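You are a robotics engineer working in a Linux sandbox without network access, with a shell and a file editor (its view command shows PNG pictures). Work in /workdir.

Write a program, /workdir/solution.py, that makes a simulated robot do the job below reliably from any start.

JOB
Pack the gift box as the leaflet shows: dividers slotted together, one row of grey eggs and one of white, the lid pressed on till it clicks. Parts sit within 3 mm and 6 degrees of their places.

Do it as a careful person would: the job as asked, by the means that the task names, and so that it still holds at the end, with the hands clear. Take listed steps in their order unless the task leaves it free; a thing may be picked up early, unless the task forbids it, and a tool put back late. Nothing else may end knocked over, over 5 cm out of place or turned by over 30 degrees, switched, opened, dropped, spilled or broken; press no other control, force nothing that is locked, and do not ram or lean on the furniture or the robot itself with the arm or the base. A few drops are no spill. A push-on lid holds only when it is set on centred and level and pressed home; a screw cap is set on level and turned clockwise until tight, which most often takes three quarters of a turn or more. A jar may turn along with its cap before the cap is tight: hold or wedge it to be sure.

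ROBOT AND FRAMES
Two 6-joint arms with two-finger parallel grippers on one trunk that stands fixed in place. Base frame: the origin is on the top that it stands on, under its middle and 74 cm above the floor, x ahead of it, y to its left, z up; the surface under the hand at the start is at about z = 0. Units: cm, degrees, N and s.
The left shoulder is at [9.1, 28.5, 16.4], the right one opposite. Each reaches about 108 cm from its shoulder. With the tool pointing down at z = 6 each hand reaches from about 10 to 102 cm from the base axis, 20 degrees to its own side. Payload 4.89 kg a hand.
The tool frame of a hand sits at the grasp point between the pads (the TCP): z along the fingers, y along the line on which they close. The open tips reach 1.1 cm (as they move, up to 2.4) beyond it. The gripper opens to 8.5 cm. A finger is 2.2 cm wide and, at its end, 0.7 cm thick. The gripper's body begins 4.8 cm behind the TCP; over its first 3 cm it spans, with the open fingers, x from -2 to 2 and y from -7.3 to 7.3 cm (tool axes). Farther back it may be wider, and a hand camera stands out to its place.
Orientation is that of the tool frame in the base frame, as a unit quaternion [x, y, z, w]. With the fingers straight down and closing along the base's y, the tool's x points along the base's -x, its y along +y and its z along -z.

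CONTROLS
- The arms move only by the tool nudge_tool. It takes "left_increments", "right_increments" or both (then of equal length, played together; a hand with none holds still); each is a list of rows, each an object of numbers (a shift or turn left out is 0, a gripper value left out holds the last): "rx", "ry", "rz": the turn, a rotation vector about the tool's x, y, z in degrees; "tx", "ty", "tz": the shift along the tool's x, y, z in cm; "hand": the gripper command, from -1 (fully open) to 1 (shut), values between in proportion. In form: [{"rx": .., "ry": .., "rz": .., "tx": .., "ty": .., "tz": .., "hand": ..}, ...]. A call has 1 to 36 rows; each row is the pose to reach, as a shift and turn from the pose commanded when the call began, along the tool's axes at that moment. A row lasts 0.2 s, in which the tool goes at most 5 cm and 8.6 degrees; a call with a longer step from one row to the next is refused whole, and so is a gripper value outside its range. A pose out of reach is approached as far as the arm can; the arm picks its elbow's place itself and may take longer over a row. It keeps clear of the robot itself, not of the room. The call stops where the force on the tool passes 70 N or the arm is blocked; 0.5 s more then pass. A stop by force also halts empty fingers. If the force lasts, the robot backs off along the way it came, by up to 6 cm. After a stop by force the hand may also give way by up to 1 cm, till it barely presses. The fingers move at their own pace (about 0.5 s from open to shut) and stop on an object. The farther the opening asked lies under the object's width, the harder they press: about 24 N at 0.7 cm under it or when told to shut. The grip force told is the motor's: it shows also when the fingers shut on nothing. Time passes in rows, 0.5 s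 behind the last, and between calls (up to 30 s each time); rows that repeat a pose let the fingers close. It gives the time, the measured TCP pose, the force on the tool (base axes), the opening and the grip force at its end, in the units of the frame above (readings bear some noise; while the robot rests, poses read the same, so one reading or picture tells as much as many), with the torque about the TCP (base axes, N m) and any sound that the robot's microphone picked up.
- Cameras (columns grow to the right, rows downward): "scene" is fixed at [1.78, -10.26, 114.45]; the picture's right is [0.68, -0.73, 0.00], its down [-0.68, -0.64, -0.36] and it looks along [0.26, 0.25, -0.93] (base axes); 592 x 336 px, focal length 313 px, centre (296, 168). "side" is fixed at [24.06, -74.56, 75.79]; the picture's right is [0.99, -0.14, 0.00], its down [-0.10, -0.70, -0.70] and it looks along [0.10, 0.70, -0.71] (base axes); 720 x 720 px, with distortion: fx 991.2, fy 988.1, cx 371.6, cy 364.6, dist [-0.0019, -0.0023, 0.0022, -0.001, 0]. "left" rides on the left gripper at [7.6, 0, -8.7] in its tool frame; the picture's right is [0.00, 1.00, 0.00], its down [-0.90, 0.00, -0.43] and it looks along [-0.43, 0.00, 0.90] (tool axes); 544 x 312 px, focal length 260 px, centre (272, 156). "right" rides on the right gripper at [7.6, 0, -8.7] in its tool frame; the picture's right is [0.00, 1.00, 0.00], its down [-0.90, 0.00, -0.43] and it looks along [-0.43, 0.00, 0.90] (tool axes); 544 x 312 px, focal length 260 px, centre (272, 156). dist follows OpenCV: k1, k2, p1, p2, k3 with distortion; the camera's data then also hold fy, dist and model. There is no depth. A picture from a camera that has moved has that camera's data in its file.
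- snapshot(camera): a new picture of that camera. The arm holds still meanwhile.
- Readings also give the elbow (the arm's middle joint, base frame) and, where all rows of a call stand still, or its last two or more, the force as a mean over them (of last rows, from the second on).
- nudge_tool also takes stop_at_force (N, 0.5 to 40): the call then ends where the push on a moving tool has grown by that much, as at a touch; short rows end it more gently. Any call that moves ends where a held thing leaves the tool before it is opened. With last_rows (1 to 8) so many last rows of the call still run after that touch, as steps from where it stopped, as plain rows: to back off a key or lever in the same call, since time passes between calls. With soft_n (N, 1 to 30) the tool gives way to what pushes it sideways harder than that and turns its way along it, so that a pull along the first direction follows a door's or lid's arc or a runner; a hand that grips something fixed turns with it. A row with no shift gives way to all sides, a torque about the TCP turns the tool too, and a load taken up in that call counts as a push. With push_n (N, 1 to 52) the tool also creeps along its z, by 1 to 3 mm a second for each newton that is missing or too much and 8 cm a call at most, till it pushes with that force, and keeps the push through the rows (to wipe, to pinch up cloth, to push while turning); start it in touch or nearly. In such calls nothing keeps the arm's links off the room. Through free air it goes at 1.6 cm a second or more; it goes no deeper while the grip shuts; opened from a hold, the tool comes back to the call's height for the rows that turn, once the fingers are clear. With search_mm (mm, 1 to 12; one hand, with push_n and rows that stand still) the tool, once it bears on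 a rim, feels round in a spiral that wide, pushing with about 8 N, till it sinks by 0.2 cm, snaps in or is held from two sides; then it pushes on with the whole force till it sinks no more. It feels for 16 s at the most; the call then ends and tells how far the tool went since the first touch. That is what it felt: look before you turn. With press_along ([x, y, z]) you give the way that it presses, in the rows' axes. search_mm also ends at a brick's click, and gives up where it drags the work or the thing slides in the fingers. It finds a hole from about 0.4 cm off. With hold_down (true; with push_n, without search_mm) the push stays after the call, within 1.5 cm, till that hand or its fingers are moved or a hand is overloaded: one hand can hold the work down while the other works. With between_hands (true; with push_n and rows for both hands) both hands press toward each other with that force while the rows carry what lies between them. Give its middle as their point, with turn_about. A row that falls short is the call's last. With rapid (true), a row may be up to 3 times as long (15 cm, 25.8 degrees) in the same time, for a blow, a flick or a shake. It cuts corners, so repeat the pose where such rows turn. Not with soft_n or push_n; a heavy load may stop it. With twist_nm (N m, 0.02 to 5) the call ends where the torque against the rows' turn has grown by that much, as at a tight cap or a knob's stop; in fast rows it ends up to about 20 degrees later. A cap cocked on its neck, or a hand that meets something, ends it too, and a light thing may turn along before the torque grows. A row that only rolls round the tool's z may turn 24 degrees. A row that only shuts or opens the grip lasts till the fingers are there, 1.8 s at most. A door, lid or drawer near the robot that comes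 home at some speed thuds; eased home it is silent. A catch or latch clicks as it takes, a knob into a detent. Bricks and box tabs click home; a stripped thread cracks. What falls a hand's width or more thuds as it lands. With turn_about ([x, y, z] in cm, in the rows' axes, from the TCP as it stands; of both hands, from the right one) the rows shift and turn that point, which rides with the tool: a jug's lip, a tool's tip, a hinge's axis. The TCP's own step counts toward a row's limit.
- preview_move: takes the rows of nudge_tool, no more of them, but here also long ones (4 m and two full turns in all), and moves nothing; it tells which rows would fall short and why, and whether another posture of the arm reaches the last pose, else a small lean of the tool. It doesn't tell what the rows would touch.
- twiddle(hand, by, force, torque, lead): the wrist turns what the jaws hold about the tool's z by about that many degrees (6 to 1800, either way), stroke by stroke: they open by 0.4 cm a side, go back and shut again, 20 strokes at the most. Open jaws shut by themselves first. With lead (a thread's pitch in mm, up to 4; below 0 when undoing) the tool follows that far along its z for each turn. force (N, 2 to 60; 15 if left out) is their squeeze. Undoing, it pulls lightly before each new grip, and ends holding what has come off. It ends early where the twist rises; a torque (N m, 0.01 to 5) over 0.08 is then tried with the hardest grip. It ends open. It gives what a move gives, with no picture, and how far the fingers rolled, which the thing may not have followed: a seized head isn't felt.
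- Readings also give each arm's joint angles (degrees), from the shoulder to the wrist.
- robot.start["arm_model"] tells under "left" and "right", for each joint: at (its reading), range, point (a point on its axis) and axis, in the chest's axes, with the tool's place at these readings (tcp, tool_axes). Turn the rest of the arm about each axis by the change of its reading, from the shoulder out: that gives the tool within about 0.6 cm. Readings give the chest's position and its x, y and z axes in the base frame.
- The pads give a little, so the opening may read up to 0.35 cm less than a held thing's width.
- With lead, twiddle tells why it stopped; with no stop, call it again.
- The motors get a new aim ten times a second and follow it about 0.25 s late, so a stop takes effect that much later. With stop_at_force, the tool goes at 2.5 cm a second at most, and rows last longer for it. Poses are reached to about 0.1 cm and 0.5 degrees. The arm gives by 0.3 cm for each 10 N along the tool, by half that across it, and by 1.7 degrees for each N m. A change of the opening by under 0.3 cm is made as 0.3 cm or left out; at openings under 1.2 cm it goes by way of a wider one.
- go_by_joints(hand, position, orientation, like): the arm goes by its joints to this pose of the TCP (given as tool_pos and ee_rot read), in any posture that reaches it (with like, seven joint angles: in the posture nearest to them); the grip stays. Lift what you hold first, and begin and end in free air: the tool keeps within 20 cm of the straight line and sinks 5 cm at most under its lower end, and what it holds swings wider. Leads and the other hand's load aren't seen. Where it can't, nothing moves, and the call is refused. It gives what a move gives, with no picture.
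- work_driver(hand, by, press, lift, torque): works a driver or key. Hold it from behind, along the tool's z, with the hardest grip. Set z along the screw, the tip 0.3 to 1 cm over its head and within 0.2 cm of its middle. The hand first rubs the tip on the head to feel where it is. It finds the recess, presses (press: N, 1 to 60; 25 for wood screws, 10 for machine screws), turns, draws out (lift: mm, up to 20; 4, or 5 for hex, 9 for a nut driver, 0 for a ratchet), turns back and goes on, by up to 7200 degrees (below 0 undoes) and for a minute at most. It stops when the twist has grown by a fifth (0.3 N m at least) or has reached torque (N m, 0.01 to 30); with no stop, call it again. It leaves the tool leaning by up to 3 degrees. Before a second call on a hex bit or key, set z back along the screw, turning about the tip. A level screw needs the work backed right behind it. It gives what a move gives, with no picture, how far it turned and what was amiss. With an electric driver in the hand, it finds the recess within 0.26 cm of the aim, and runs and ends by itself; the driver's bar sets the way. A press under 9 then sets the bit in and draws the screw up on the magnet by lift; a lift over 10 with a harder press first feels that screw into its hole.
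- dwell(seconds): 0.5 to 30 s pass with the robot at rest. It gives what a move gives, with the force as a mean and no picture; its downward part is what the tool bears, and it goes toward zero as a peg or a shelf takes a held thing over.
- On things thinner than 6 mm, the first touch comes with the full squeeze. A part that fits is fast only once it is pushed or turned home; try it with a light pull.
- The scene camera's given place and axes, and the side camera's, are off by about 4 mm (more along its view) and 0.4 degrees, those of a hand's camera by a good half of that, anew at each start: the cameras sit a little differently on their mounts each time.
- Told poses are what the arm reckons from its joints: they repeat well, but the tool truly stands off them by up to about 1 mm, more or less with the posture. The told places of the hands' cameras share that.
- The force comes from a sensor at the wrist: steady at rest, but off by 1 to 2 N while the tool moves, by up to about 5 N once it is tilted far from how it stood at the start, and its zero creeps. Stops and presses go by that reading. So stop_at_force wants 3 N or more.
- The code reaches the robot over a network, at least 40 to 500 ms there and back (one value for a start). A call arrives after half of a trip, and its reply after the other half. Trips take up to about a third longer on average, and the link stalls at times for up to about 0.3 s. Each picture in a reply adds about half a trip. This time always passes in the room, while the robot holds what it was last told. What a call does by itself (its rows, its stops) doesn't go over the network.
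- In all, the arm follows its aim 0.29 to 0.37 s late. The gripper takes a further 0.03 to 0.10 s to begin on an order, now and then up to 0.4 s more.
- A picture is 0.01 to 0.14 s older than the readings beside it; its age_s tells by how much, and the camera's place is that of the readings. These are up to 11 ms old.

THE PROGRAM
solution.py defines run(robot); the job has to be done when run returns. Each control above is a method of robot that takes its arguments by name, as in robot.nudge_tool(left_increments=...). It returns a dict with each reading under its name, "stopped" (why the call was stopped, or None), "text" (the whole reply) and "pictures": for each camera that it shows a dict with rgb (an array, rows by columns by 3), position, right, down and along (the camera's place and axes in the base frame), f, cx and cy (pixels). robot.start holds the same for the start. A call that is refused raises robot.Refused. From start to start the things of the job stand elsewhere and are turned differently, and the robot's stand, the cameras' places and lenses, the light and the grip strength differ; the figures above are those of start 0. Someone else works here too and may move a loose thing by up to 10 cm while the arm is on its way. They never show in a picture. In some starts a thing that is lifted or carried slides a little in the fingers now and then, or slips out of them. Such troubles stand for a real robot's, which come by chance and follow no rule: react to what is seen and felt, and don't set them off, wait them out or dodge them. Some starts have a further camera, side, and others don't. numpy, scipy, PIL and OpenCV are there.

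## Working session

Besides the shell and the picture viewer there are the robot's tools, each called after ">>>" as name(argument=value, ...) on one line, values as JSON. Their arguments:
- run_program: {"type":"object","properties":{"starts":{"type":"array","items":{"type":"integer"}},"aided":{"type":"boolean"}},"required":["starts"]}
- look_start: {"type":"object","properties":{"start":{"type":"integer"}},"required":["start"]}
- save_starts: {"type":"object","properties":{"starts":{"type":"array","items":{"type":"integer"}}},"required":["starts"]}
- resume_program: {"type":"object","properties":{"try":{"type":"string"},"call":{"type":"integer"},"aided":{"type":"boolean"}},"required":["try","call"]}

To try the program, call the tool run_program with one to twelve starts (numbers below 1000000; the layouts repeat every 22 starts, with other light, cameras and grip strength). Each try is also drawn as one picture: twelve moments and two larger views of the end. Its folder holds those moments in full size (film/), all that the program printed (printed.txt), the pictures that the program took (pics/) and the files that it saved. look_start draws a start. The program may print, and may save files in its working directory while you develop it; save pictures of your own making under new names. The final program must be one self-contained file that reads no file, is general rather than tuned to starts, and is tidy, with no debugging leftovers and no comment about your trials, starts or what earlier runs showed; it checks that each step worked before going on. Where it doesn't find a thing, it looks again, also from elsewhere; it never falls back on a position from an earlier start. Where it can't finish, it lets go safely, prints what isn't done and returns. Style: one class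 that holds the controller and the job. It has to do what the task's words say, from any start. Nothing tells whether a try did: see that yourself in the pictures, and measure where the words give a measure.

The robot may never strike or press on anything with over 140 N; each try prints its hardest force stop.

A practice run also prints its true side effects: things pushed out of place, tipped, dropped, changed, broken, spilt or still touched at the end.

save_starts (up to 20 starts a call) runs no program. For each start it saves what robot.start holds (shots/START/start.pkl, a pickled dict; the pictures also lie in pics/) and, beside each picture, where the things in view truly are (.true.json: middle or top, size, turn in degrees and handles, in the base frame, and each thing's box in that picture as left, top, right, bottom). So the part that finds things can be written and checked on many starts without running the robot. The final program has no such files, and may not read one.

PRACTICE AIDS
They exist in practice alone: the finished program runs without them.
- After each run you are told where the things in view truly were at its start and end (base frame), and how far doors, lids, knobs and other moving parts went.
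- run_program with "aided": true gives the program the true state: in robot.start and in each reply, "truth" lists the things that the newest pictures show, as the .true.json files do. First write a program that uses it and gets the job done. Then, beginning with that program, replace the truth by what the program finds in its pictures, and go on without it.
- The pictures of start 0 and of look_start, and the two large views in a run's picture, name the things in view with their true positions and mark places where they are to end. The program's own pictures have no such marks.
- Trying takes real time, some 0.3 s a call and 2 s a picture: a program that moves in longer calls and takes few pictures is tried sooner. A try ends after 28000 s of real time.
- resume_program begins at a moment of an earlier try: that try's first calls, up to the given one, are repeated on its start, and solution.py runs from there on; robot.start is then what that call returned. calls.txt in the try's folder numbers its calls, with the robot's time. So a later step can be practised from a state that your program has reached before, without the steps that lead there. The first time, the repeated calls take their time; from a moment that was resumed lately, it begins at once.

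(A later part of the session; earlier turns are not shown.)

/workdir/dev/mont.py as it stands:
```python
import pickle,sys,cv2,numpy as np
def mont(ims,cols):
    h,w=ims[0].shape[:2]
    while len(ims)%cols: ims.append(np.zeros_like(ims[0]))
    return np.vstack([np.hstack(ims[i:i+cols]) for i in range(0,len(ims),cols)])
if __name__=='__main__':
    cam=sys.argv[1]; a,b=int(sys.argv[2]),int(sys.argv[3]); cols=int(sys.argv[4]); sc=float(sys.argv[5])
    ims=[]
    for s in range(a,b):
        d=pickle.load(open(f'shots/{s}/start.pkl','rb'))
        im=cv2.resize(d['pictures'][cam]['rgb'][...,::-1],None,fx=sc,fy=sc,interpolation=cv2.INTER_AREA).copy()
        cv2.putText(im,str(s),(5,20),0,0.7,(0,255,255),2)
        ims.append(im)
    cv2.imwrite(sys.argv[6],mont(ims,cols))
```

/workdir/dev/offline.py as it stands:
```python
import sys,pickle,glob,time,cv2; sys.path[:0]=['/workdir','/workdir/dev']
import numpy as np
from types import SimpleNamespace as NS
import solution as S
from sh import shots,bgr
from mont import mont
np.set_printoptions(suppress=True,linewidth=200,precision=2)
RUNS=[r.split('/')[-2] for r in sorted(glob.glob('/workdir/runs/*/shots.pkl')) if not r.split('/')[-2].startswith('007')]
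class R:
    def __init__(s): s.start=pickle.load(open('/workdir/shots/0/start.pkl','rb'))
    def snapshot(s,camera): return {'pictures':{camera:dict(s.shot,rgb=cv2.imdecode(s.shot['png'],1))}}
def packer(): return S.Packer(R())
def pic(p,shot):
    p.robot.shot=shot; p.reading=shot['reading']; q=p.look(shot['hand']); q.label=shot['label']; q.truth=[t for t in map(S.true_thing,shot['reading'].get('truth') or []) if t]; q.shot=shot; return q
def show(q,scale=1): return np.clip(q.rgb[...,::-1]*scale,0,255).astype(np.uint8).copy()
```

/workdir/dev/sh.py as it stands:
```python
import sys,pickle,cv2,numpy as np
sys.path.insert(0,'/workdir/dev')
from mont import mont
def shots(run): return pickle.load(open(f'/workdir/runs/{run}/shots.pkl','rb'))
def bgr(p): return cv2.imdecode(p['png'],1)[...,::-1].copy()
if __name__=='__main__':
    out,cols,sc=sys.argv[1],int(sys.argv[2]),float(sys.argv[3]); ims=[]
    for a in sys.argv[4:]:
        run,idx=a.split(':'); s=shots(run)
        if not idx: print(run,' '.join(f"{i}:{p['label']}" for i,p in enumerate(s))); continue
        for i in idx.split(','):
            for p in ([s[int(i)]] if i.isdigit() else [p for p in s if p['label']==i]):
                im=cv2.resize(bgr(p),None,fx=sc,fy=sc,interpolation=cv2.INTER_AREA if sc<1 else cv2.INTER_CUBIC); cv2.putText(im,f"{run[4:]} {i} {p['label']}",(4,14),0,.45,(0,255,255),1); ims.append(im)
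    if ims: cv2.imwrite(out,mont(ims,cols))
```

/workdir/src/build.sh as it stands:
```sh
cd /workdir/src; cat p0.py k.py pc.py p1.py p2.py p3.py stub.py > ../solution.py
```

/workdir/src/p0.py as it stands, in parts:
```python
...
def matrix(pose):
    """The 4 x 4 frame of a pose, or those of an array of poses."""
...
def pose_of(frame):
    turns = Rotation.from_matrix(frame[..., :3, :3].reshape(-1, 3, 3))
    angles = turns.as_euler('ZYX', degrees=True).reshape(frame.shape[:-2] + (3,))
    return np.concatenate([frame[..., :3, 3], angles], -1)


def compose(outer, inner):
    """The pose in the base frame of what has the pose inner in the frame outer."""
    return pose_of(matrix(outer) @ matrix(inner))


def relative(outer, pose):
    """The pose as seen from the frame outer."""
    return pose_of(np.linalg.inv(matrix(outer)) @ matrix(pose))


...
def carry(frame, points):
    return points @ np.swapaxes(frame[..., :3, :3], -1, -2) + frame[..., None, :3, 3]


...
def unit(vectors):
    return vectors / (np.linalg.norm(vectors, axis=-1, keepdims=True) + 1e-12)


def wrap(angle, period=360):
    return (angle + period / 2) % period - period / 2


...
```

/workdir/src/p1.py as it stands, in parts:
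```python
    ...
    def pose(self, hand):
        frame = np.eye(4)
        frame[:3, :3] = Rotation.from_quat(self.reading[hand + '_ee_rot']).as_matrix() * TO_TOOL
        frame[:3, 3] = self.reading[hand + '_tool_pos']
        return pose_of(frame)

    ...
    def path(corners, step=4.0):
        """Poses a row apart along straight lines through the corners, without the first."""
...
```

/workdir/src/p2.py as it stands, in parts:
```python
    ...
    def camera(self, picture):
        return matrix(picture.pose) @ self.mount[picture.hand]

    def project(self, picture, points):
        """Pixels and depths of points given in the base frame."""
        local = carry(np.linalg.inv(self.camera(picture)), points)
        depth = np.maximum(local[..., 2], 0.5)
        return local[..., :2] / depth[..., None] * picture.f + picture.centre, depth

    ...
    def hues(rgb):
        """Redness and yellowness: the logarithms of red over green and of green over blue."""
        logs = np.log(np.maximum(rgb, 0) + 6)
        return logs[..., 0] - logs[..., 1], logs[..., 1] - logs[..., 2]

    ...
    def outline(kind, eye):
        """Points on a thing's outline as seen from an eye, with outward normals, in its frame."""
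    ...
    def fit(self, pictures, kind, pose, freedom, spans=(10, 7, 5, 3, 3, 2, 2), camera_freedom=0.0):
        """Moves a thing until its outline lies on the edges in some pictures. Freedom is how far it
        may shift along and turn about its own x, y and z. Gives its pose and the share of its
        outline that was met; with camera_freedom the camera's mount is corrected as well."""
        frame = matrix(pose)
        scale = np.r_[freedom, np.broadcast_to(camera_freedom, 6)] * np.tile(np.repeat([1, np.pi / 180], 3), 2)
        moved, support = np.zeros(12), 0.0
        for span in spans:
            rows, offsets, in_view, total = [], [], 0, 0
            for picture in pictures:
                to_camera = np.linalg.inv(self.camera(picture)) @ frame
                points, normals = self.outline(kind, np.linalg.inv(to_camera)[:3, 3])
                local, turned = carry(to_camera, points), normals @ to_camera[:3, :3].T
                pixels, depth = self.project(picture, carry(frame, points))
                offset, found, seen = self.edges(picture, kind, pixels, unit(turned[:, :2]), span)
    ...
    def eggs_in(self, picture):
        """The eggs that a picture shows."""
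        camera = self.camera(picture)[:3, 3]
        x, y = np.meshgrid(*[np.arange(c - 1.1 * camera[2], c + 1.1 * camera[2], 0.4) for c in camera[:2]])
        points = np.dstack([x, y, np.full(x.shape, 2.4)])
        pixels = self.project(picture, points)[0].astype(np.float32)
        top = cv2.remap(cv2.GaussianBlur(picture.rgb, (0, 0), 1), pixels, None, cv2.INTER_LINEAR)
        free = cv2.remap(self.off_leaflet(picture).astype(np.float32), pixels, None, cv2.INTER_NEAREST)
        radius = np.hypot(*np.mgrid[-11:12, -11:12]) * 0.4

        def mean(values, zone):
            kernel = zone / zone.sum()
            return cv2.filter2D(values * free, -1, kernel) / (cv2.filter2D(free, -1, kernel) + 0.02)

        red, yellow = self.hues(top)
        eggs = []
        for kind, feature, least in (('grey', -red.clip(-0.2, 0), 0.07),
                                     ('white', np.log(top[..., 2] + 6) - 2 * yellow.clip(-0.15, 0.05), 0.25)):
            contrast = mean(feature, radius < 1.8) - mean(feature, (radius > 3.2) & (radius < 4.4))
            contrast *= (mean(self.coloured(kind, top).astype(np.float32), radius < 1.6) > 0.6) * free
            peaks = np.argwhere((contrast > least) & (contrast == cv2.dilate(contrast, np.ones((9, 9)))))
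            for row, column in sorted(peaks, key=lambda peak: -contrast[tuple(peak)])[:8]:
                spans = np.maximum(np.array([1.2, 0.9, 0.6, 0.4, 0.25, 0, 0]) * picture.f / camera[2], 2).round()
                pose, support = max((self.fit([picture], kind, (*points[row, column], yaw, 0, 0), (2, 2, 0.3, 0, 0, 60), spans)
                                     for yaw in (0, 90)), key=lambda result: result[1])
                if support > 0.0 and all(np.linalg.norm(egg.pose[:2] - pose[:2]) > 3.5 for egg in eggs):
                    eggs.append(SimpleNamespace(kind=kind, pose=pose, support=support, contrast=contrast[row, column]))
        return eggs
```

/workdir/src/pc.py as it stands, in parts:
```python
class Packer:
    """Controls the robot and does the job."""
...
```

```bash
cd /workdir; python - <<'EOF'
import re
s=open('src/p2.py').read()
s=s.replace('''        scale = np.r_[freedom, np.broadcast_to(camera_freedom, 6)] * np.tile(np.repeat([1, np.pi / 180], 3), 2)
''','''        scale = np.r_[freedom[:3], np.radians(freedom[:2:-1]), camera_freedom * np.repeat([1, 0.02], 3)]
''')
s=s.replace("(2, 2, 0.3, 0, 0, 60), spans)","(2, 2, 0.3, 60, 0, 0), spans)")
open('src/p2.py','w').write(s)
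EOF
sh src/build.sh
cat >> dev/offline.py <<'EOF'
def err(pose,t,period=180):
    tp=t.pose.copy(); tp[3]=pose[3]+S.wrap(tp[3]-pose[3],period); return S.relative(tp,pose)
def tru(q,kind,near=None):
    c=[t for t in q.truth if t.kind==kind]
    return min(c,key=lambda t:0 if near is None else np.linalg.norm(t.pose[:3]-near[:3])) if c else None
def calibrated(run,verbose=False):
    p=packer(); sh=shots(run)
    for hand in S.HANDS:
        for s in sh:
            if s['label']=='survey' and s['hand']==hand:
                q=pic(p,s); p.leaflet=tru(q,'leaflet') or p.leaflet
        Q=[pic(p,s) for s in sh if s['label'].startswith('cal') and s['hand']==hand]
        if not Q: continue
        t=tru(Q[0],'box'); m0=p.mount[hand].copy()
        f,s=p.fit(Q,'box',t.pose+(.3,-.3,0,1,0,0),(1,1,0.05,5,0,0),camera_freedom=0.4)
        if verbose: print(run,hand,len(Q),'box',err(f,t)[:4],'%.2f'%s,'mount',S.pose_of(np.linalg.inv(m0)@p.mount[hand]),[ (p.fit([q],'box',f,(1,1,0,5,0,0))[0]-f)[[0,1,3]] for q in Q[:2]])
    return p,sh
def draw(p,q,kind,pose,im=None,scale=2,col=(0,255,0)):
    if im is None: im=cv2.resize(show(q),None,fx=scale,fy=scale,interpolation=cv2.INTER_CUBIC)
    fr=S.matrix(pose); pts,_=p.outline(kind,(np.linalg.inv(fr)@p.camera(q))[:3,3])
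    for u in (p.project(q,S.carry(fr,pts))[0]+.5)*scale:
        if np.abs(u).max()<5000: cv2.circle(im,(int(u[0]),int(u[1])),1,col,-1)
    return im
EOF
cat > dev/t_cal.py <<'EOF'
import sys; sys.path.insert(0,'/workdir/dev')
from offline import *
E={}
for run in RUNS:
    p,sh=calibrated(run,True)
    for i,s in enumerate(sh):
        l=s['label']
        if l[1:] in('over','near','after','down'):
            q=pic(p,s); t=tru(q,'box')
            if t is None: continue
            f,sup=p.fit([q],'box',t.pose+(.2,-.2,0,1,0,0),(1,1,0,5,0,0))
            E.setdefault((min(int(l[0]),3) if l[0]!='9' else 9,l[1:]),[]).append((*err(f,t)[[0,1,3]],sup))
for k in sorted(E):
    a=np.array(E[k]); print(k,len(a),'mean',a.mean(0),'sd',a.std(0),'max',abs(a).max(0)[:3],'minsup %.2f'%a[:,3].min())
EOF
python dev/t_cal.py
```

```text
008_start0 right 4 box [ 0.04 -0.06  0.    0.04] 0.99 mount [-0.06 -0.17 -0.02 -0.01 -0.01 -0.12] [array([ 0.  , -0.  ,  0.04]), array([-0.  ,  0.  , -0.05])]
008_start0 left 4 box [ 0.    0.04 -0.    0.47] 0.98 mount [ 0.02  0.24  0.05 -0.08 -0.2   0.37] [array([ 0.01, -0.07, -0.04]), array([ 0.01, -0.  ,  0.12])]
009_start1 right 2 box [-0.12 -0.    0.01  0.24] 1.00 mount [-0.21 -0.08  0.48  0.03  0.15 -0.14] [array([-0.  , -0.  ,  0.02]), array([ 0.  ,  0.  , -0.05])]
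009_start1 left 1 box [-0.06 -0.09  0.   -0.09] 1.00 mount [-0.06 -0.02  0.16  0.06  0.26  0.07] [array([ 0., -0., -0.])]
009_start11 right 3 box [-0.    0.03  0.01 -0.32] 1.00 mount [-0.24  0.07  0.37 -0.    0.   -0.16] [array([-0.  , -0.  , -0.03]), array([-0.  ,  0.  ,  0.12])]
009_start11 left 2 box [ 0.05 -0.06  0.   -0.02] 1.00 mount [ 0.03 -0.02  0.06  0.06  0.31 -0.19] [array([-0.  ,  0.  ,  0.01]), array([ 0.  ,  0.  , -0.02])]
009_start17 right 2 box [-0.03  0.03  0.    0.36] 1.00 mount [-0.08 -0.14  0.12  0.02  0.09 -0.08] [array([ 0., -0., -0.]), array([-0.  , -0.  ,  0.01])]
009_start17 left 4 box [-0.02 -0.01 -0.01  0.4 ] 1.00 mount [-0.08  0.15  0.04 -0.13  0.2   0.02] [array([-0.  , -0.01, -0.07]), array([-0.  ,  0.04,  0.05])]
009_start3 left 3 box [-0.02  0.01  0.    0.32] 1.00 mount [-0.16  0.15  0.32  0.08  0.39 -0.17] [array([-0.  , -0.  ,  0.03]), array([-0.  , -0.  , -0.04])]
009_start4 right 4 box [-0.04 -0.07  0.01  0.25] 0.98 mount [-0.07 -0.36  0.24  0.03 -0.27 -0.45] [array([ 0.  , -0.03, -0.03]), array([-0.01,  0.01,  0.02])]
009_start4 left 2 box [-0.01 -0.05  0.    0.4 ] 0.98 mount [ 0.18 -0.29  0.13  0.01  0.08 -0.21] [array([ 0.  ,  0.  , -0.02]), array([-0.  ,  0.  ,  0.03])]
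009_start5 right 4 box [-0.07 -0.04 -0.   -0.31] 1.00 mount [-0.11  0.16 -0.07 -0.07  0.26  0.29] [array([ 0.02, -0.  , -0.11]), array([-0.01,  0.01,  0.03])]
009_start5 left 4 box [-0.03  0.    0.01 -0.19] 1.00 mount [-0.02  0.06  0.63 -0.01  0.01  0.2 ] [array([-0.,  0., -0.]), array([-0.  , -0.  ,  0.07])]
009_start7 right 2 box [-0.05 -0.01  0.    0.45] 1.00 mount [-0.13  0.12  0.12  0.07  0.3   0.01] [array([0.  , 0.  , 0.01]), array([ 0.  ,  0.  , -0.04])]
009_start7 left 4 box [-0.03  0.1   0.01 -0.43] 1.00 mount [-0.14  0.2   0.01  0.03  0.27  0.16] [array([-0.01, -0.  , -0.03]), array([ 0.  ,  0.  , -0.05])]
009_start8 right 4 box [0.09 0.04 0.01 0.04] 1.00 mount [-0.29 -0.1  -0.08  0.21  0.39  0.01] [array([ 0.  , -0.02, -0.01]), array([0.01, 0.01, 0.  ])]
009_start8 left 4 box [0.   0.09 0.01 0.54] 1.00 mount [-0.17  0.13  0.51  0.05  0.22  0.02] [array([ 0.  , -0.  , -0.07]), array([-0.01, -0.01, -0.03])]
(0, 'after') 9 mean [-0.04 -0.03  0.02  0.98] sd [0.05 0.09 0.31 0.02] max [0.16 0.28 0.53] minsup 0.93
(0, 'down') 9 mean [-0.04 -0.03  0.06  0.75] sd [0.06 0.09 0.3  0.15] max [0.16 0.27 0.52] minsup 0.61
(0, 'near') 9 mean [-0.04 -0.05  0.12  0.96] sd [0.06 0.08 0.26 0.03] max [0.13 0.26 0.48] minsup 0.90
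(0, 'over') 9 mean [-0.05 -0.05  0.1   0.99] sd [0.06 0.1  0.3  0.01] max [0.16 0.29 0.49] minsup 0.97
(1, 'after') 9 mean [-0.    0.    0.17  0.94] sd [0.11 0.08 0.2  0.1 ] max [0.25 0.15 0.5 ] minsup 0.68
(1, 'down') 9 mean [ 0.03 -0.    0.19  0.87] sd [0.1  0.08 0.21 0.09] max [0.23 0.15 0.51] minsup 0.70
(1, 'near') 9 mean [ 0.03 -0.    0.06  0.86] sd [0.1  0.06 0.26 0.11] max [0.23 0.13 0.44] minsup 0.63
(1, 'over') 9 mean [ 0.01 -0.    0.09  0.93] sd [0.13 0.06 0.26 0.11] max [0.34 0.13 0.4 ] minsup 0.63
(2, 'after') 8 mean [0.03 0.01 0.22 0.96] sd [0.1  0.05 0.14 0.04] max [0.28 0.1  0.47] minsup 0.87
(2, 'down') 8 mean [ 0.   -0.01  0.21  0.86] sd [0.1  0.09 0.14 0.06] max [0.25 0.14 0.44] minsup 0.79
(2, 'near') 8 mean [ 0.   -0.01  0.17  0.87] sd [0.12 0.08 0.2  0.07] max [0.27 0.15 0.52] minsup 0.79
(2, 'over') 9 mean [ 0.02 -0.01  0.16  0.96] sd [0.11 0.07 0.2  0.05] max [0.27 0.14 0.53] minsup 0.83
(3, 'after') 54 mean [-0.01  0.02  0.18  0.93] sd [0.07 0.12 0.26 0.09] max [0.24 0.36 0.6 ] minsup 0.65
(3, 'down') 54 mean [-0.02  0.03  0.2   0.82] sd [0.12 0.11 0.3  0.12] max [0.27 0.31 0.7 ] minsup 0.54
(3, 'near') 54 mean [-0.02  0.02  0.19  0.81] sd [0.07 0.11 0.28 0.12] max [0.22 0.34 0.67] minsup 0.48
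(3, 'over') 54 mean [-0.01  0.02  0.2   0.71] sd [0.07 0.11 0.26 0.1 ] max [0.2  0.34 0.75] minsup 0.44
(9, 'after') 9 mean [ 0.05 -0.04  0.52  0.03] sd [0.53 0.25 1.1  0.01] max [0.78 0.51 2.54] minsup 0.02
(9, 'down') 9 mean [-0.04  0.02  0.06  0.06] sd [0.25 0.18 0.57 0.01] max [0.67 0.27 0.95] minsup 0.03
(9, 'near') 9 mean [0.02 0.03 0.88 0.  ] sd [0.2  0.18 0.23 0.01] max [0.27 0.26 1.  ] minsup 0.00
(9, 'over') 9 mean [ 0.06 -0.    0.81  0.01] sd [0.42 0.17 0.32 0.02] max [0.88 0.26 1.28] minsup 0.00
```

```bash
cd /workdir; cat > dev/t_held.py <<'EOF'
import sys; sys.path.insert(0,'/workdir/dev')
from offline import *
E={}; bad=[]; rng=np.random.default_rng(0)
for run in RUNS:
    p,sh=calibrated(run)
    for i,s in enumerate(sh):
        l=s['label']
        if l[1:] in('lifted','over','near') and s['load']:
            kind,grip=s['load']; q=pic(p,s); want=S.compose(q.pose,grip); t=tru(q,kind,want)
            if t is None or np.linalg.norm(t.pose[:3]-want[:3])>2: continue
            start=S.compose(want,rng.normal(size=6)*((.2,0.02,.2,4,0,0) if kind in S.EGGS else (.1,0,.2,0,1,0)))
            if kind in S.EGGS: f,sup=p.fit([q],kind,start,(.5,.3,.6,15,10,0),(14,10,7,5,3,3,2,2))
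            else: f,sup=p.fit([q],kind,start,(.5,.1,.5,1,4,1 if kind=='lid' else 0),(14,10,7,5,3,3,2,2))
            d=S.compose((0,0,0,S.wrap(t.pose[3]-q.pose[3],180),0,0),(*err(f,t)[:3],0,0,0))[:3]
            e=(*d,S.wrap(f[3]-t.pose[3],180),abs(f[4])-t.tilt*(kind not in S.EGGS),sup)
            E.setdefault((kind,l[1:]),[]).append(e)
            if kind in S.EGGS and (abs(e[3])>4 or np.abs(d).max()>.4 or sup<.6): bad.append((run,i,l,np.array(e),draw(p,q,kind,f)[100:500,344:744]))
for k in sorted(E):
    a=np.array(E[k]); print(k,len(a),'mean',a.mean(0),'sd',a.std(0),'max',abs(a).max(0)[:5],'minsup %.2f'%a[:,5].min())
print(len(bad))
for b in bad[:12]: print(b[:4])
if bad: cv2.imwrite('/tmp/a.png',mont([b[4] for b in bad[:12]],4))
EOF
python dev/t_held.py
```

```text
('grey', 'lifted') 28 mean [ 0.11 -0.07 -0.33 -0.58  3.35  0.9 ] sd [0.16 0.12 0.16 3.16 4.45 0.1 ] max [ 0.46  0.34  0.6  11.75 19.77] minsup 0.56
('grey', 'near') 27 mean [ 0.04 -0.05 -0.18 -0.61  3.4   0.84] sd [0.13 0.1  0.16 1.44 3.23 0.08] max [ 0.41  0.3   0.55  2.93 15.48] minsup 0.69
('grey', 'over') 27 mean [ 0.04 -0.05 -0.21 -0.93  3.95  0.83] sd [0.18 0.11 0.26 2.91 3.42 0.09] max [ 0.52  0.31  0.94  8.43 14.15] minsup 0.65
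('lid', 'lifted') 9 mean [-0.08 -0.02  0.07  0.03  0.59  0.84] sd [0.05 0.05 0.04 0.19 0.33 0.04] max [0.16 0.11 0.13 0.37 1.48] minsup 0.76
('lid', 'near') 9 mean [-0.08 -0.01  0.09  0.14  0.69  0.81] sd [0.06 0.05 0.03 0.25 0.26 0.06] max [0.19 0.1  0.14 0.6  1.14] minsup 0.68
('lid', 'over') 9 mean [-0.07 -0.03  0.04 -0.01  0.72  0.81] sd [0.06 0.04 0.04 0.2  0.55 0.06] max [0.16 0.09 0.11 0.37 2.12] minsup 0.69
('long', 'lifted') 10 mean [ 0.01 -0.01 -0.06  0.19  0.6   0.91] sd [0.09 0.06 0.46 0.4  0.94 0.09] max [0.19 0.1  0.98 1.18 2.56] minsup 0.77
('long', 'near') 9 mean [-0.01  0.03  0.36 -0.    0.54  0.87] sd [0.12 0.09 0.12 0.37 2.68 0.15] max [0.24 0.26 0.58 0.72 5.22] minsup 0.56
('long', 'over') 9 mean [-0.02  0.02  0.37  0.05 -0.08  0.91] sd [0.08 0.09 0.3  0.27 1.78 0.11] max [0.14 0.26 0.91 0.64 3.98] minsup 0.71
('short', 'lifted') 18 mean [ 0.08 -0.07  0.03  0.03  1.    0.92] sd [0.08 0.08 0.21 0.37 0.69 0.08] max [0.27 0.25 0.56 0.84 2.41] minsup 0.72
('short', 'near') 17 mean [ 0.   -0.06  0.49 -0.02  0.11  0.78] sd [0.08 0.07 0.23 0.45 1.75 0.11] max [0.16 0.2  1.   1.07 3.89] minsup 0.56
('short', 'over') 17 mean [ 0.   -0.06  0.44 -0.    0.15  0.81] sd [0.1  0.1  0.22 0.39 1.29 0.1 ] max [0.21 0.27 0.9  0.8  2.71] minsup 0.57
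('white', 'lifted') 27 mean [ 0.19 -0.07 -0.33 -2.16  3.79  0.87] sd [0.18 0.11 0.17 5.34 2.55 0.09] max [ 0.56  0.31  0.64 13.69  8.97] minsup 0.67
('white', 'near') 27 mean [-0.03 -0.07 -0.07 -0.83  2.7   0.9 ] sd [0.1  0.1  0.1  3.85 2.95 0.05] max [ 0.24  0.3   0.26 11.47 11.27] minsup 0.79
('white', 'over') 27 mean [-0.02 -0.05 -0.09  0.11  3.74  0.88] sd [0.11 0.08 0.19 5.35 3.   0.06] max [ 0.2   0.28  0.68 22.33 10.95] minsup 0.72
40
('008_start0', 41, '4lifted', array([ 0.27, -0.  , -0.47,  0.48,  5.18,  1.03]))
('008_start0', 48, '5lifted', array([ 0.16, -0.05, -0.35, -4.66,  0.68,  1.  ]))
('008_start0', 69, '8lifted', array([ 0.01, -0.03, -0.05, -6.85,  4.86,  1.  ]))
('008_start0', 70, '8over', array([ -0.03,  -0.01,  -0.01, -11.19,   6.86,   0.88]))
('008_start0', 71, '8near', array([ -0.06,  -0.07,   0.02, -11.09,   5.93,   0.97]))
('009_start1', 48, '5lifted', array([-0.35,  0.05, -0.56, -7.61,  7.47,  0.77]))
('009_start11', 55, '5over', array([-0.07, -0.01, -0.14, -4.36,  1.18,  0.71]))
('009_start11', 61, '6lifted', array([ 0.4 , -0.04, -0.51, -7.69,  6.77,  0.83]))
('009_start11', 63, '6near', array([-0.17,  0.03,  0.22, 11.47,  1.67,  0.79]))
('009_start11', 68, '7lifted', array([  0.54,  -0.  ,  -0.64, -13.69,   4.27,   0.74]))
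('009_start11', 75, '8lifted', array([ 0.38, -0.15, -0.49,  8.59,  4.37,  0.83]))
('009_start17', 36, '3near', array([ 0.2 ,  0.05, -0.43,  2.19,  6.17,  0.91]))
```

View /tmp/a.png

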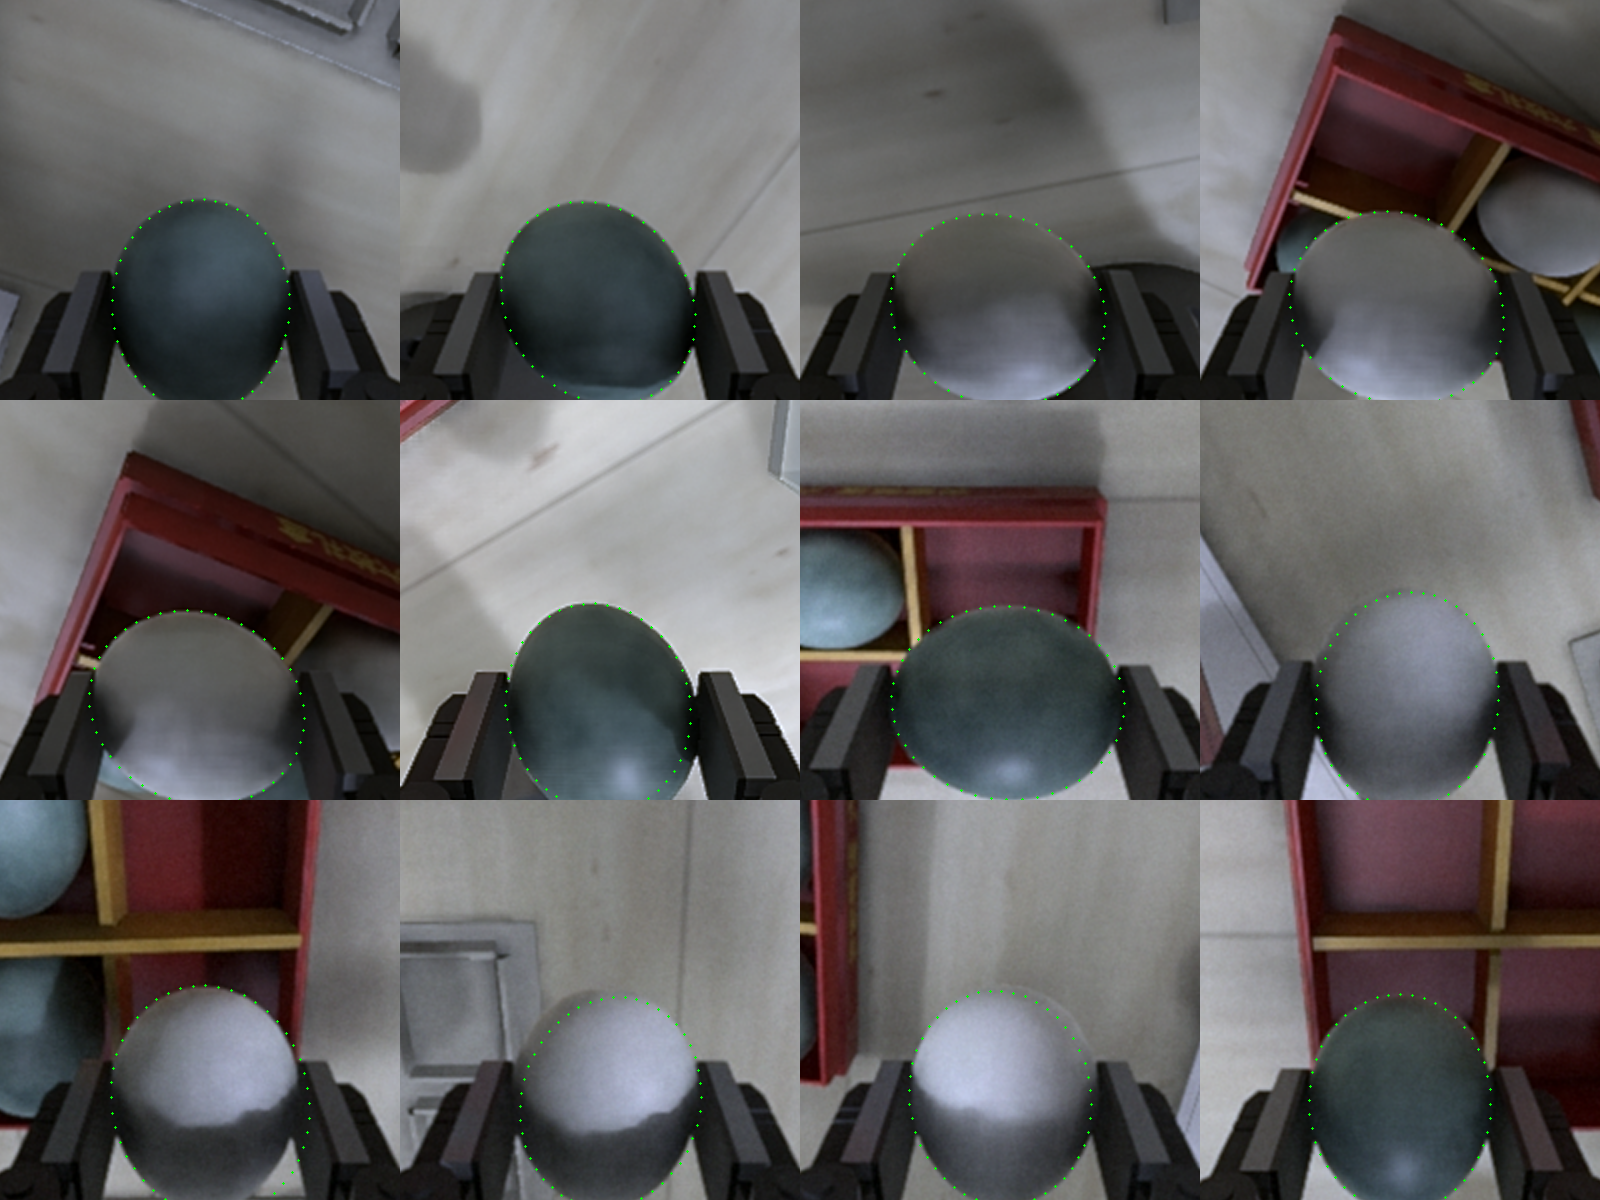

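```bash
cd /workdir; cat > dev/cache.py <<'EOF'
import sys; sys.path.insert(0,'/workdir/dev')
from offline import *
import os
def load(labels):
    "yields (run,i,packer,picture)"
    for run in RUNS:
        f=f'/tmp/cache_{run}.pkl'
        if not os.path.exists(f):
            p,sh=calibrated(run); Q=[]
            for s in sh:
                q=pic(p,s); q.rgb=q.rgb.astype(np.float16); q.rays=None; q.load=s['load']; q.reading=s['reading']; q.shot=None; Q.append(q)
            pickle.dump((p.mount,p.leaflet,Q),open(f,'wb'))
        p=packer(); p.mount,p.leaflet,Q=pickle.load(open(f,'rb'))
        rows,cols=np.indices((312,544))
        for i,q in enumerate(Q):
            if labels(q):
                q.rgb=q.rgb.astype(np.float32); q.rays=S.unit(np.dstack([(np.dstack([cols,rows])-q.centre)/q.f,np.ones(rows.shape)])).astype(np.float32); p.reading=q.reading
                yield run,i,p,q
EOF
cat > dev/t_held2.py <<'EOF'
import sys; sys.path.insert(0,'/workdir/dev')
from cache import *
D=list(load(lambda q:q.label[1:] in('lifted','over','near') and q.load and q.load[0] in S.EGGS))
def ev(name,free=(.5,.3,.6,15,10,0),spans=(14,10,7,5,3,3,2,2),showbad=False):
    E={}; rng=np.random.default_rng(0); bad=[]
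    for run,i,p,q in D:
        kind,grip=q.load; want=S.compose(q.pose,grip); t=tru(q,kind,want)
        if t is None or np.linalg.norm(t.pose[:3]-want[:3])>2: continue
        start=S.compose(want,rng.normal(size=6)*(.2,0.02,.2,4,0,0))
        f,sup=p.fit([q],kind,start,free,spans)
        d=S.compose((0,0,0,S.wrap(t.pose[3]-q.pose[3],180),0,0),(*err(f,t)[:3],0,0,0))[:3]
        e=(*d,S.wrap(f[3]-t.pose[3],180),abs(f[4]),sup)
        E.setdefault((kind,q.label[1:]),[]).append(e)
        if abs(e[3])>4 and q.label[1:]!='lifted': bad.append((run,i,q.label,np.array(e),t.tilt,draw(p,q,kind,f)[220:624,344:744]))
    print(name)
    for k in sorted(E):
        a=np.array(E[k]); print('  ',k,'mean',a.mean(0),'sd',a.std(0)[:4],'max',abs(a).max(0)[:4],'minsup %.2f'%a[:,5].min())
    if showbad:
        for b in bad[:12]: print(b[:5])
        if bad: cv2.imwrite('/tmp/a.png',mont([b[5] for b in bad[:12]],4))
old=S.Packer.edges
def make(w=2,hue=2.0,floor=5,prior=.7,sat=None,sharp=0):
    def edges(self,picture,kind,pixels,directions,span):
        if kind not in S.EGGS: return old(self,picture,kind,pixels,directions,span)
        steps=np.arange(-span-2.5,span+2.6,0.5)
        grid=(pixels[:,None]+directions[:,None]*steps[:,None]).astype(np.float32)
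        along=(directions[:,None,::-1]*(1,-1)).astype(np.float32)
        profile=np.mean([cv2.remap(picture.rgb,grid+k*along,None,cv2.INTER_CUBIC) for k in(-1,0,1)],0)
        seen=cv2.remap(picture.seen.astype(np.uint8),grid,None,cv2.INTER_NEAREST)>0
        level=profile.mean(2,keepdims=True); F=np.dstack([level,hue*(profile-level)])
        d=F[:,5-w:-5-w]-F[:,5+w:-5+w]
        if sharp: d=d-sharp*(F[:,:-10]-F[:,10:])*w/5
        strength=np.linalg.norm(d,axis=2)*120/(level.mean(1)+30)
        fits=np.where(self.hues(profile[:,:-10])[0]<0.1,1,0.2)
        offsets=steps[5:-5]
        peaks=np.zeros(strength.shape,bool); peaks[:,1:-1]=(strength[:,1:-1]>=strength[:,:-2])&(strength[:,1:-1]>strength[:,2:])
        merit=(strength if sat is None else strength**sat)*fits*(peaks&seen[:,:-10]&seen[:,10:]&(strength>floor))
        best=(merit*np.exp(-prior*(offsets/span)**2)).argmax(1).clip(1,len(offsets)-2); index=np.arange(len(best))
        before,peak,after=(strength[index,best+s] for s in(-1,0,1))
        shift=0.25*(before-after)/np.minimum(before-2*peak+after,-1e-6); m=len(steps)//2
        return offsets[best]+shift,merit[index,best]>0,seen[:,m-5]&seen[:,m+5]
    S.Packer.edges=edges
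if __name__=='__main__':
    ev('old')
    make(); ev('lin')
    make(sat=.5); ev('lin sat')
    make(sat=.5,floor=8); ev('lin sat floor8',showbad=True)
EOF
time python dev/t_held2.py
```

```text
old
   ('grey', 'lifted') mean [ 0.12 -0.06 -0.33 -0.55  3.1   0.92] sd [0.16 0.11 0.1  1.42] max [0.47 0.36 0.55 4.67] minsup 0.70
   ('grey', 'near') mean [ 0.04 -0.05 -0.17 -0.9   3.61  0.84] sd [0.13 0.1  0.15 2.16] max [0.43 0.33 0.53 7.35] minsup 0.74
   ('grey', 'over') mean [ 0.04 -0.05 -0.19 -0.64  3.88  0.83] sd [0.18 0.1  0.28 2.72] max [0.52 0.28 1.02 6.2 ] minsup 0.61
   ('white', 'lifted') mean [ 0.17 -0.08 -0.3  -1.41  4.23  0.84] sd [0.22 0.15 0.22 6.23] max [ 0.56  0.46  0.91 19.57] minsup 0.48
   ('white', 'near') mean [-0.02 -0.07 -0.09 -0.96  2.86  0.89] sd [0.09 0.09 0.09 3.31] max [ 0.25  0.3   0.29 11.2 ] minsup 0.78
   ('white', 'over') mean [-0.   -0.07 -0.12 -0.88  3.51  0.88] sd [0.11 0.09 0.1  3.12] max [ 0.22  0.31  0.29 11.38] minsup 0.79
lin
   ('grey', 'lifted') mean [ 0.1  -0.06 -0.28 -0.33  2.94  0.93] sd [0.15 0.11 0.09 1.44] max [0.42 0.35 0.51 4.51] minsup 0.74
   ('grey', 'near') mean [ 0.05 -0.04 -0.19 -0.39  3.57  0.89] sd [0.13 0.1  0.09 1.12] max [0.36 0.28 0.42 2.75] minsup 0.70
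   ('grey', 'over') mean [ 0.05 -0.06 -0.2  -1.33  3.88  0.9 ] sd [0.17 0.12 0.23 4.31] max [ 0.44  0.38  0.82 22.42] minsup 0.59
   ('white', 'lifted') mean [ 0.13 -0.07 -0.28 -0.59  4.24  0.9 ] sd [0.17 0.1  0.2  4.64] max [ 0.5   0.28  0.63 13.19] minsup 0.69
   ('white', 'near') mean [ 0.05 -0.07 -0.16 -0.93  2.71  0.92] sd [0.12 0.09 0.11 2.72] max [0.34 0.3  0.44 8.88] minsup 0.71
   ('white', 'over') mean [ 0.04 -0.07 -0.16 -0.74  2.9   0.9 ] sd [0.11 0.09 0.08 2.75] max [ 0.27  0.3   0.35 11.13] minsup 0.77
lin sat
   ('grey', 'lifted') mean [ 0.09 -0.06 -0.28 -0.26  2.93  0.94] sd [0.15 0.11 0.09 1.52] max [0.42 0.35 0.52 4.54] minsup 0.76
   ('grey', 'near') mean [ 0.04 -0.04 -0.16 -0.61  3.67  0.88] sd [0.13 0.1  0.14 1.92] max [0.36 0.28 0.42 8.98] minsup 0.68
   ('grey', 'over') mean [ 0.05 -0.06 -0.2  -1.33  3.87  0.9 ] sd [0.17 0.12 0.23 4.32] max [ 0.44  0.38  0.82 22.49] minsup 0.59
   ('white', 'lifted') mean [ 0.13 -0.07 -0.28 -0.66  4.26  0.9 ] sd [0.18 0.1  0.21 5.11] max [ 0.61  0.28  0.72 14.98] minsup 0.69
   ('white', 'near') mean [ 0.05 -0.07 -0.16 -0.97  2.74  0.92] sd [0.12 0.09 0.11 2.75] max [0.34 0.3  0.45 9.52] minsup 0.71
   ('white', 'over') mean [ 0.04 -0.07 -0.16 -0.71  2.95  0.9 ] sd [0.12 0.09 0.08 2.59] max [ 0.27  0.3   0.34 11.16] minsup 0.77
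lin sat floor8
   ('grey', 'lifted') mean [ 0.1  -0.06 -0.3  -0.73  2.98  0.93] sd [0.15 0.11 0.11 2.17] max [0.42 0.35 0.69 9.64] minsup 0.75
   ('grey', 'near') mean [ 0.04 -0.04 -0.16 -0.63  3.64  0.88] sd [0.13 0.09 0.14 2.3 ] max [ 0.36  0.28  0.42 11.33] minsup 0.65
   ('grey', 'over') mean [ 0.05 -0.06 -0.2  -1.31  3.84  0.9 ] sd [0.17 0.12 0.23 4.32] max [ 0.45  0.38  0.82 22.41] minsup 0.61
   ('white', 'lifted') mean [ 0.13 -0.07 -0.27 -0.5   4.18  0.86] sd [0.16 0.09 0.18 4.47] max [ 0.45  0.28  0.6  13.12] minsup 0.66
   ('white', 'near') mean [ 0.05 -0.07 -0.16 -0.91  2.77  0.92] sd [0.12 0.09 0.12 2.7 ] max [0.34 0.3  0.49 8.92] minsup 0.74
   ('white', 'over') mean [ 0.04 -0.07 -0.17 -0.66  2.97  0.9 ] sd [0.12 0.09 0.08 2.59] max [ 0.27  0.3   0.34 11.12] minsup 0.77
('008_start0', 50, '5near', array([ -0.13,  -0.02,   0.39, -11.33,   1.78,   0.65]), 0)
('008_start0', 70, '8over', array([ 0.05, -0.02, -0.07, -6.23,  4.33,  0.91]), 1)
('008_start0', 71, '8near', array([-0.01, -0.08, -0.01, -8.92,  5.58,  1.  ]), 0)
('009_start11', 63, '6near', array([-0.03, -0.06, -0.06,  4.41,  0.33,  0.82]), 1)
('009_start11', 70, '7near', array([ 0.31, -0.03, -0.49, -8.37,  4.89,  0.74]), 1)
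('009_start4', 74, '8over', array([  0.01,   0.01,  -0.14, -11.12,   7.99,   0.88]), 1)
('009_start8', 35, '3over', array([ -0.39,  -0.38,   0.82, -22.41,   4.43,   0.61]), 7)
real	0m39.149s
user	0m36.610s
sys	0m2.390s
```

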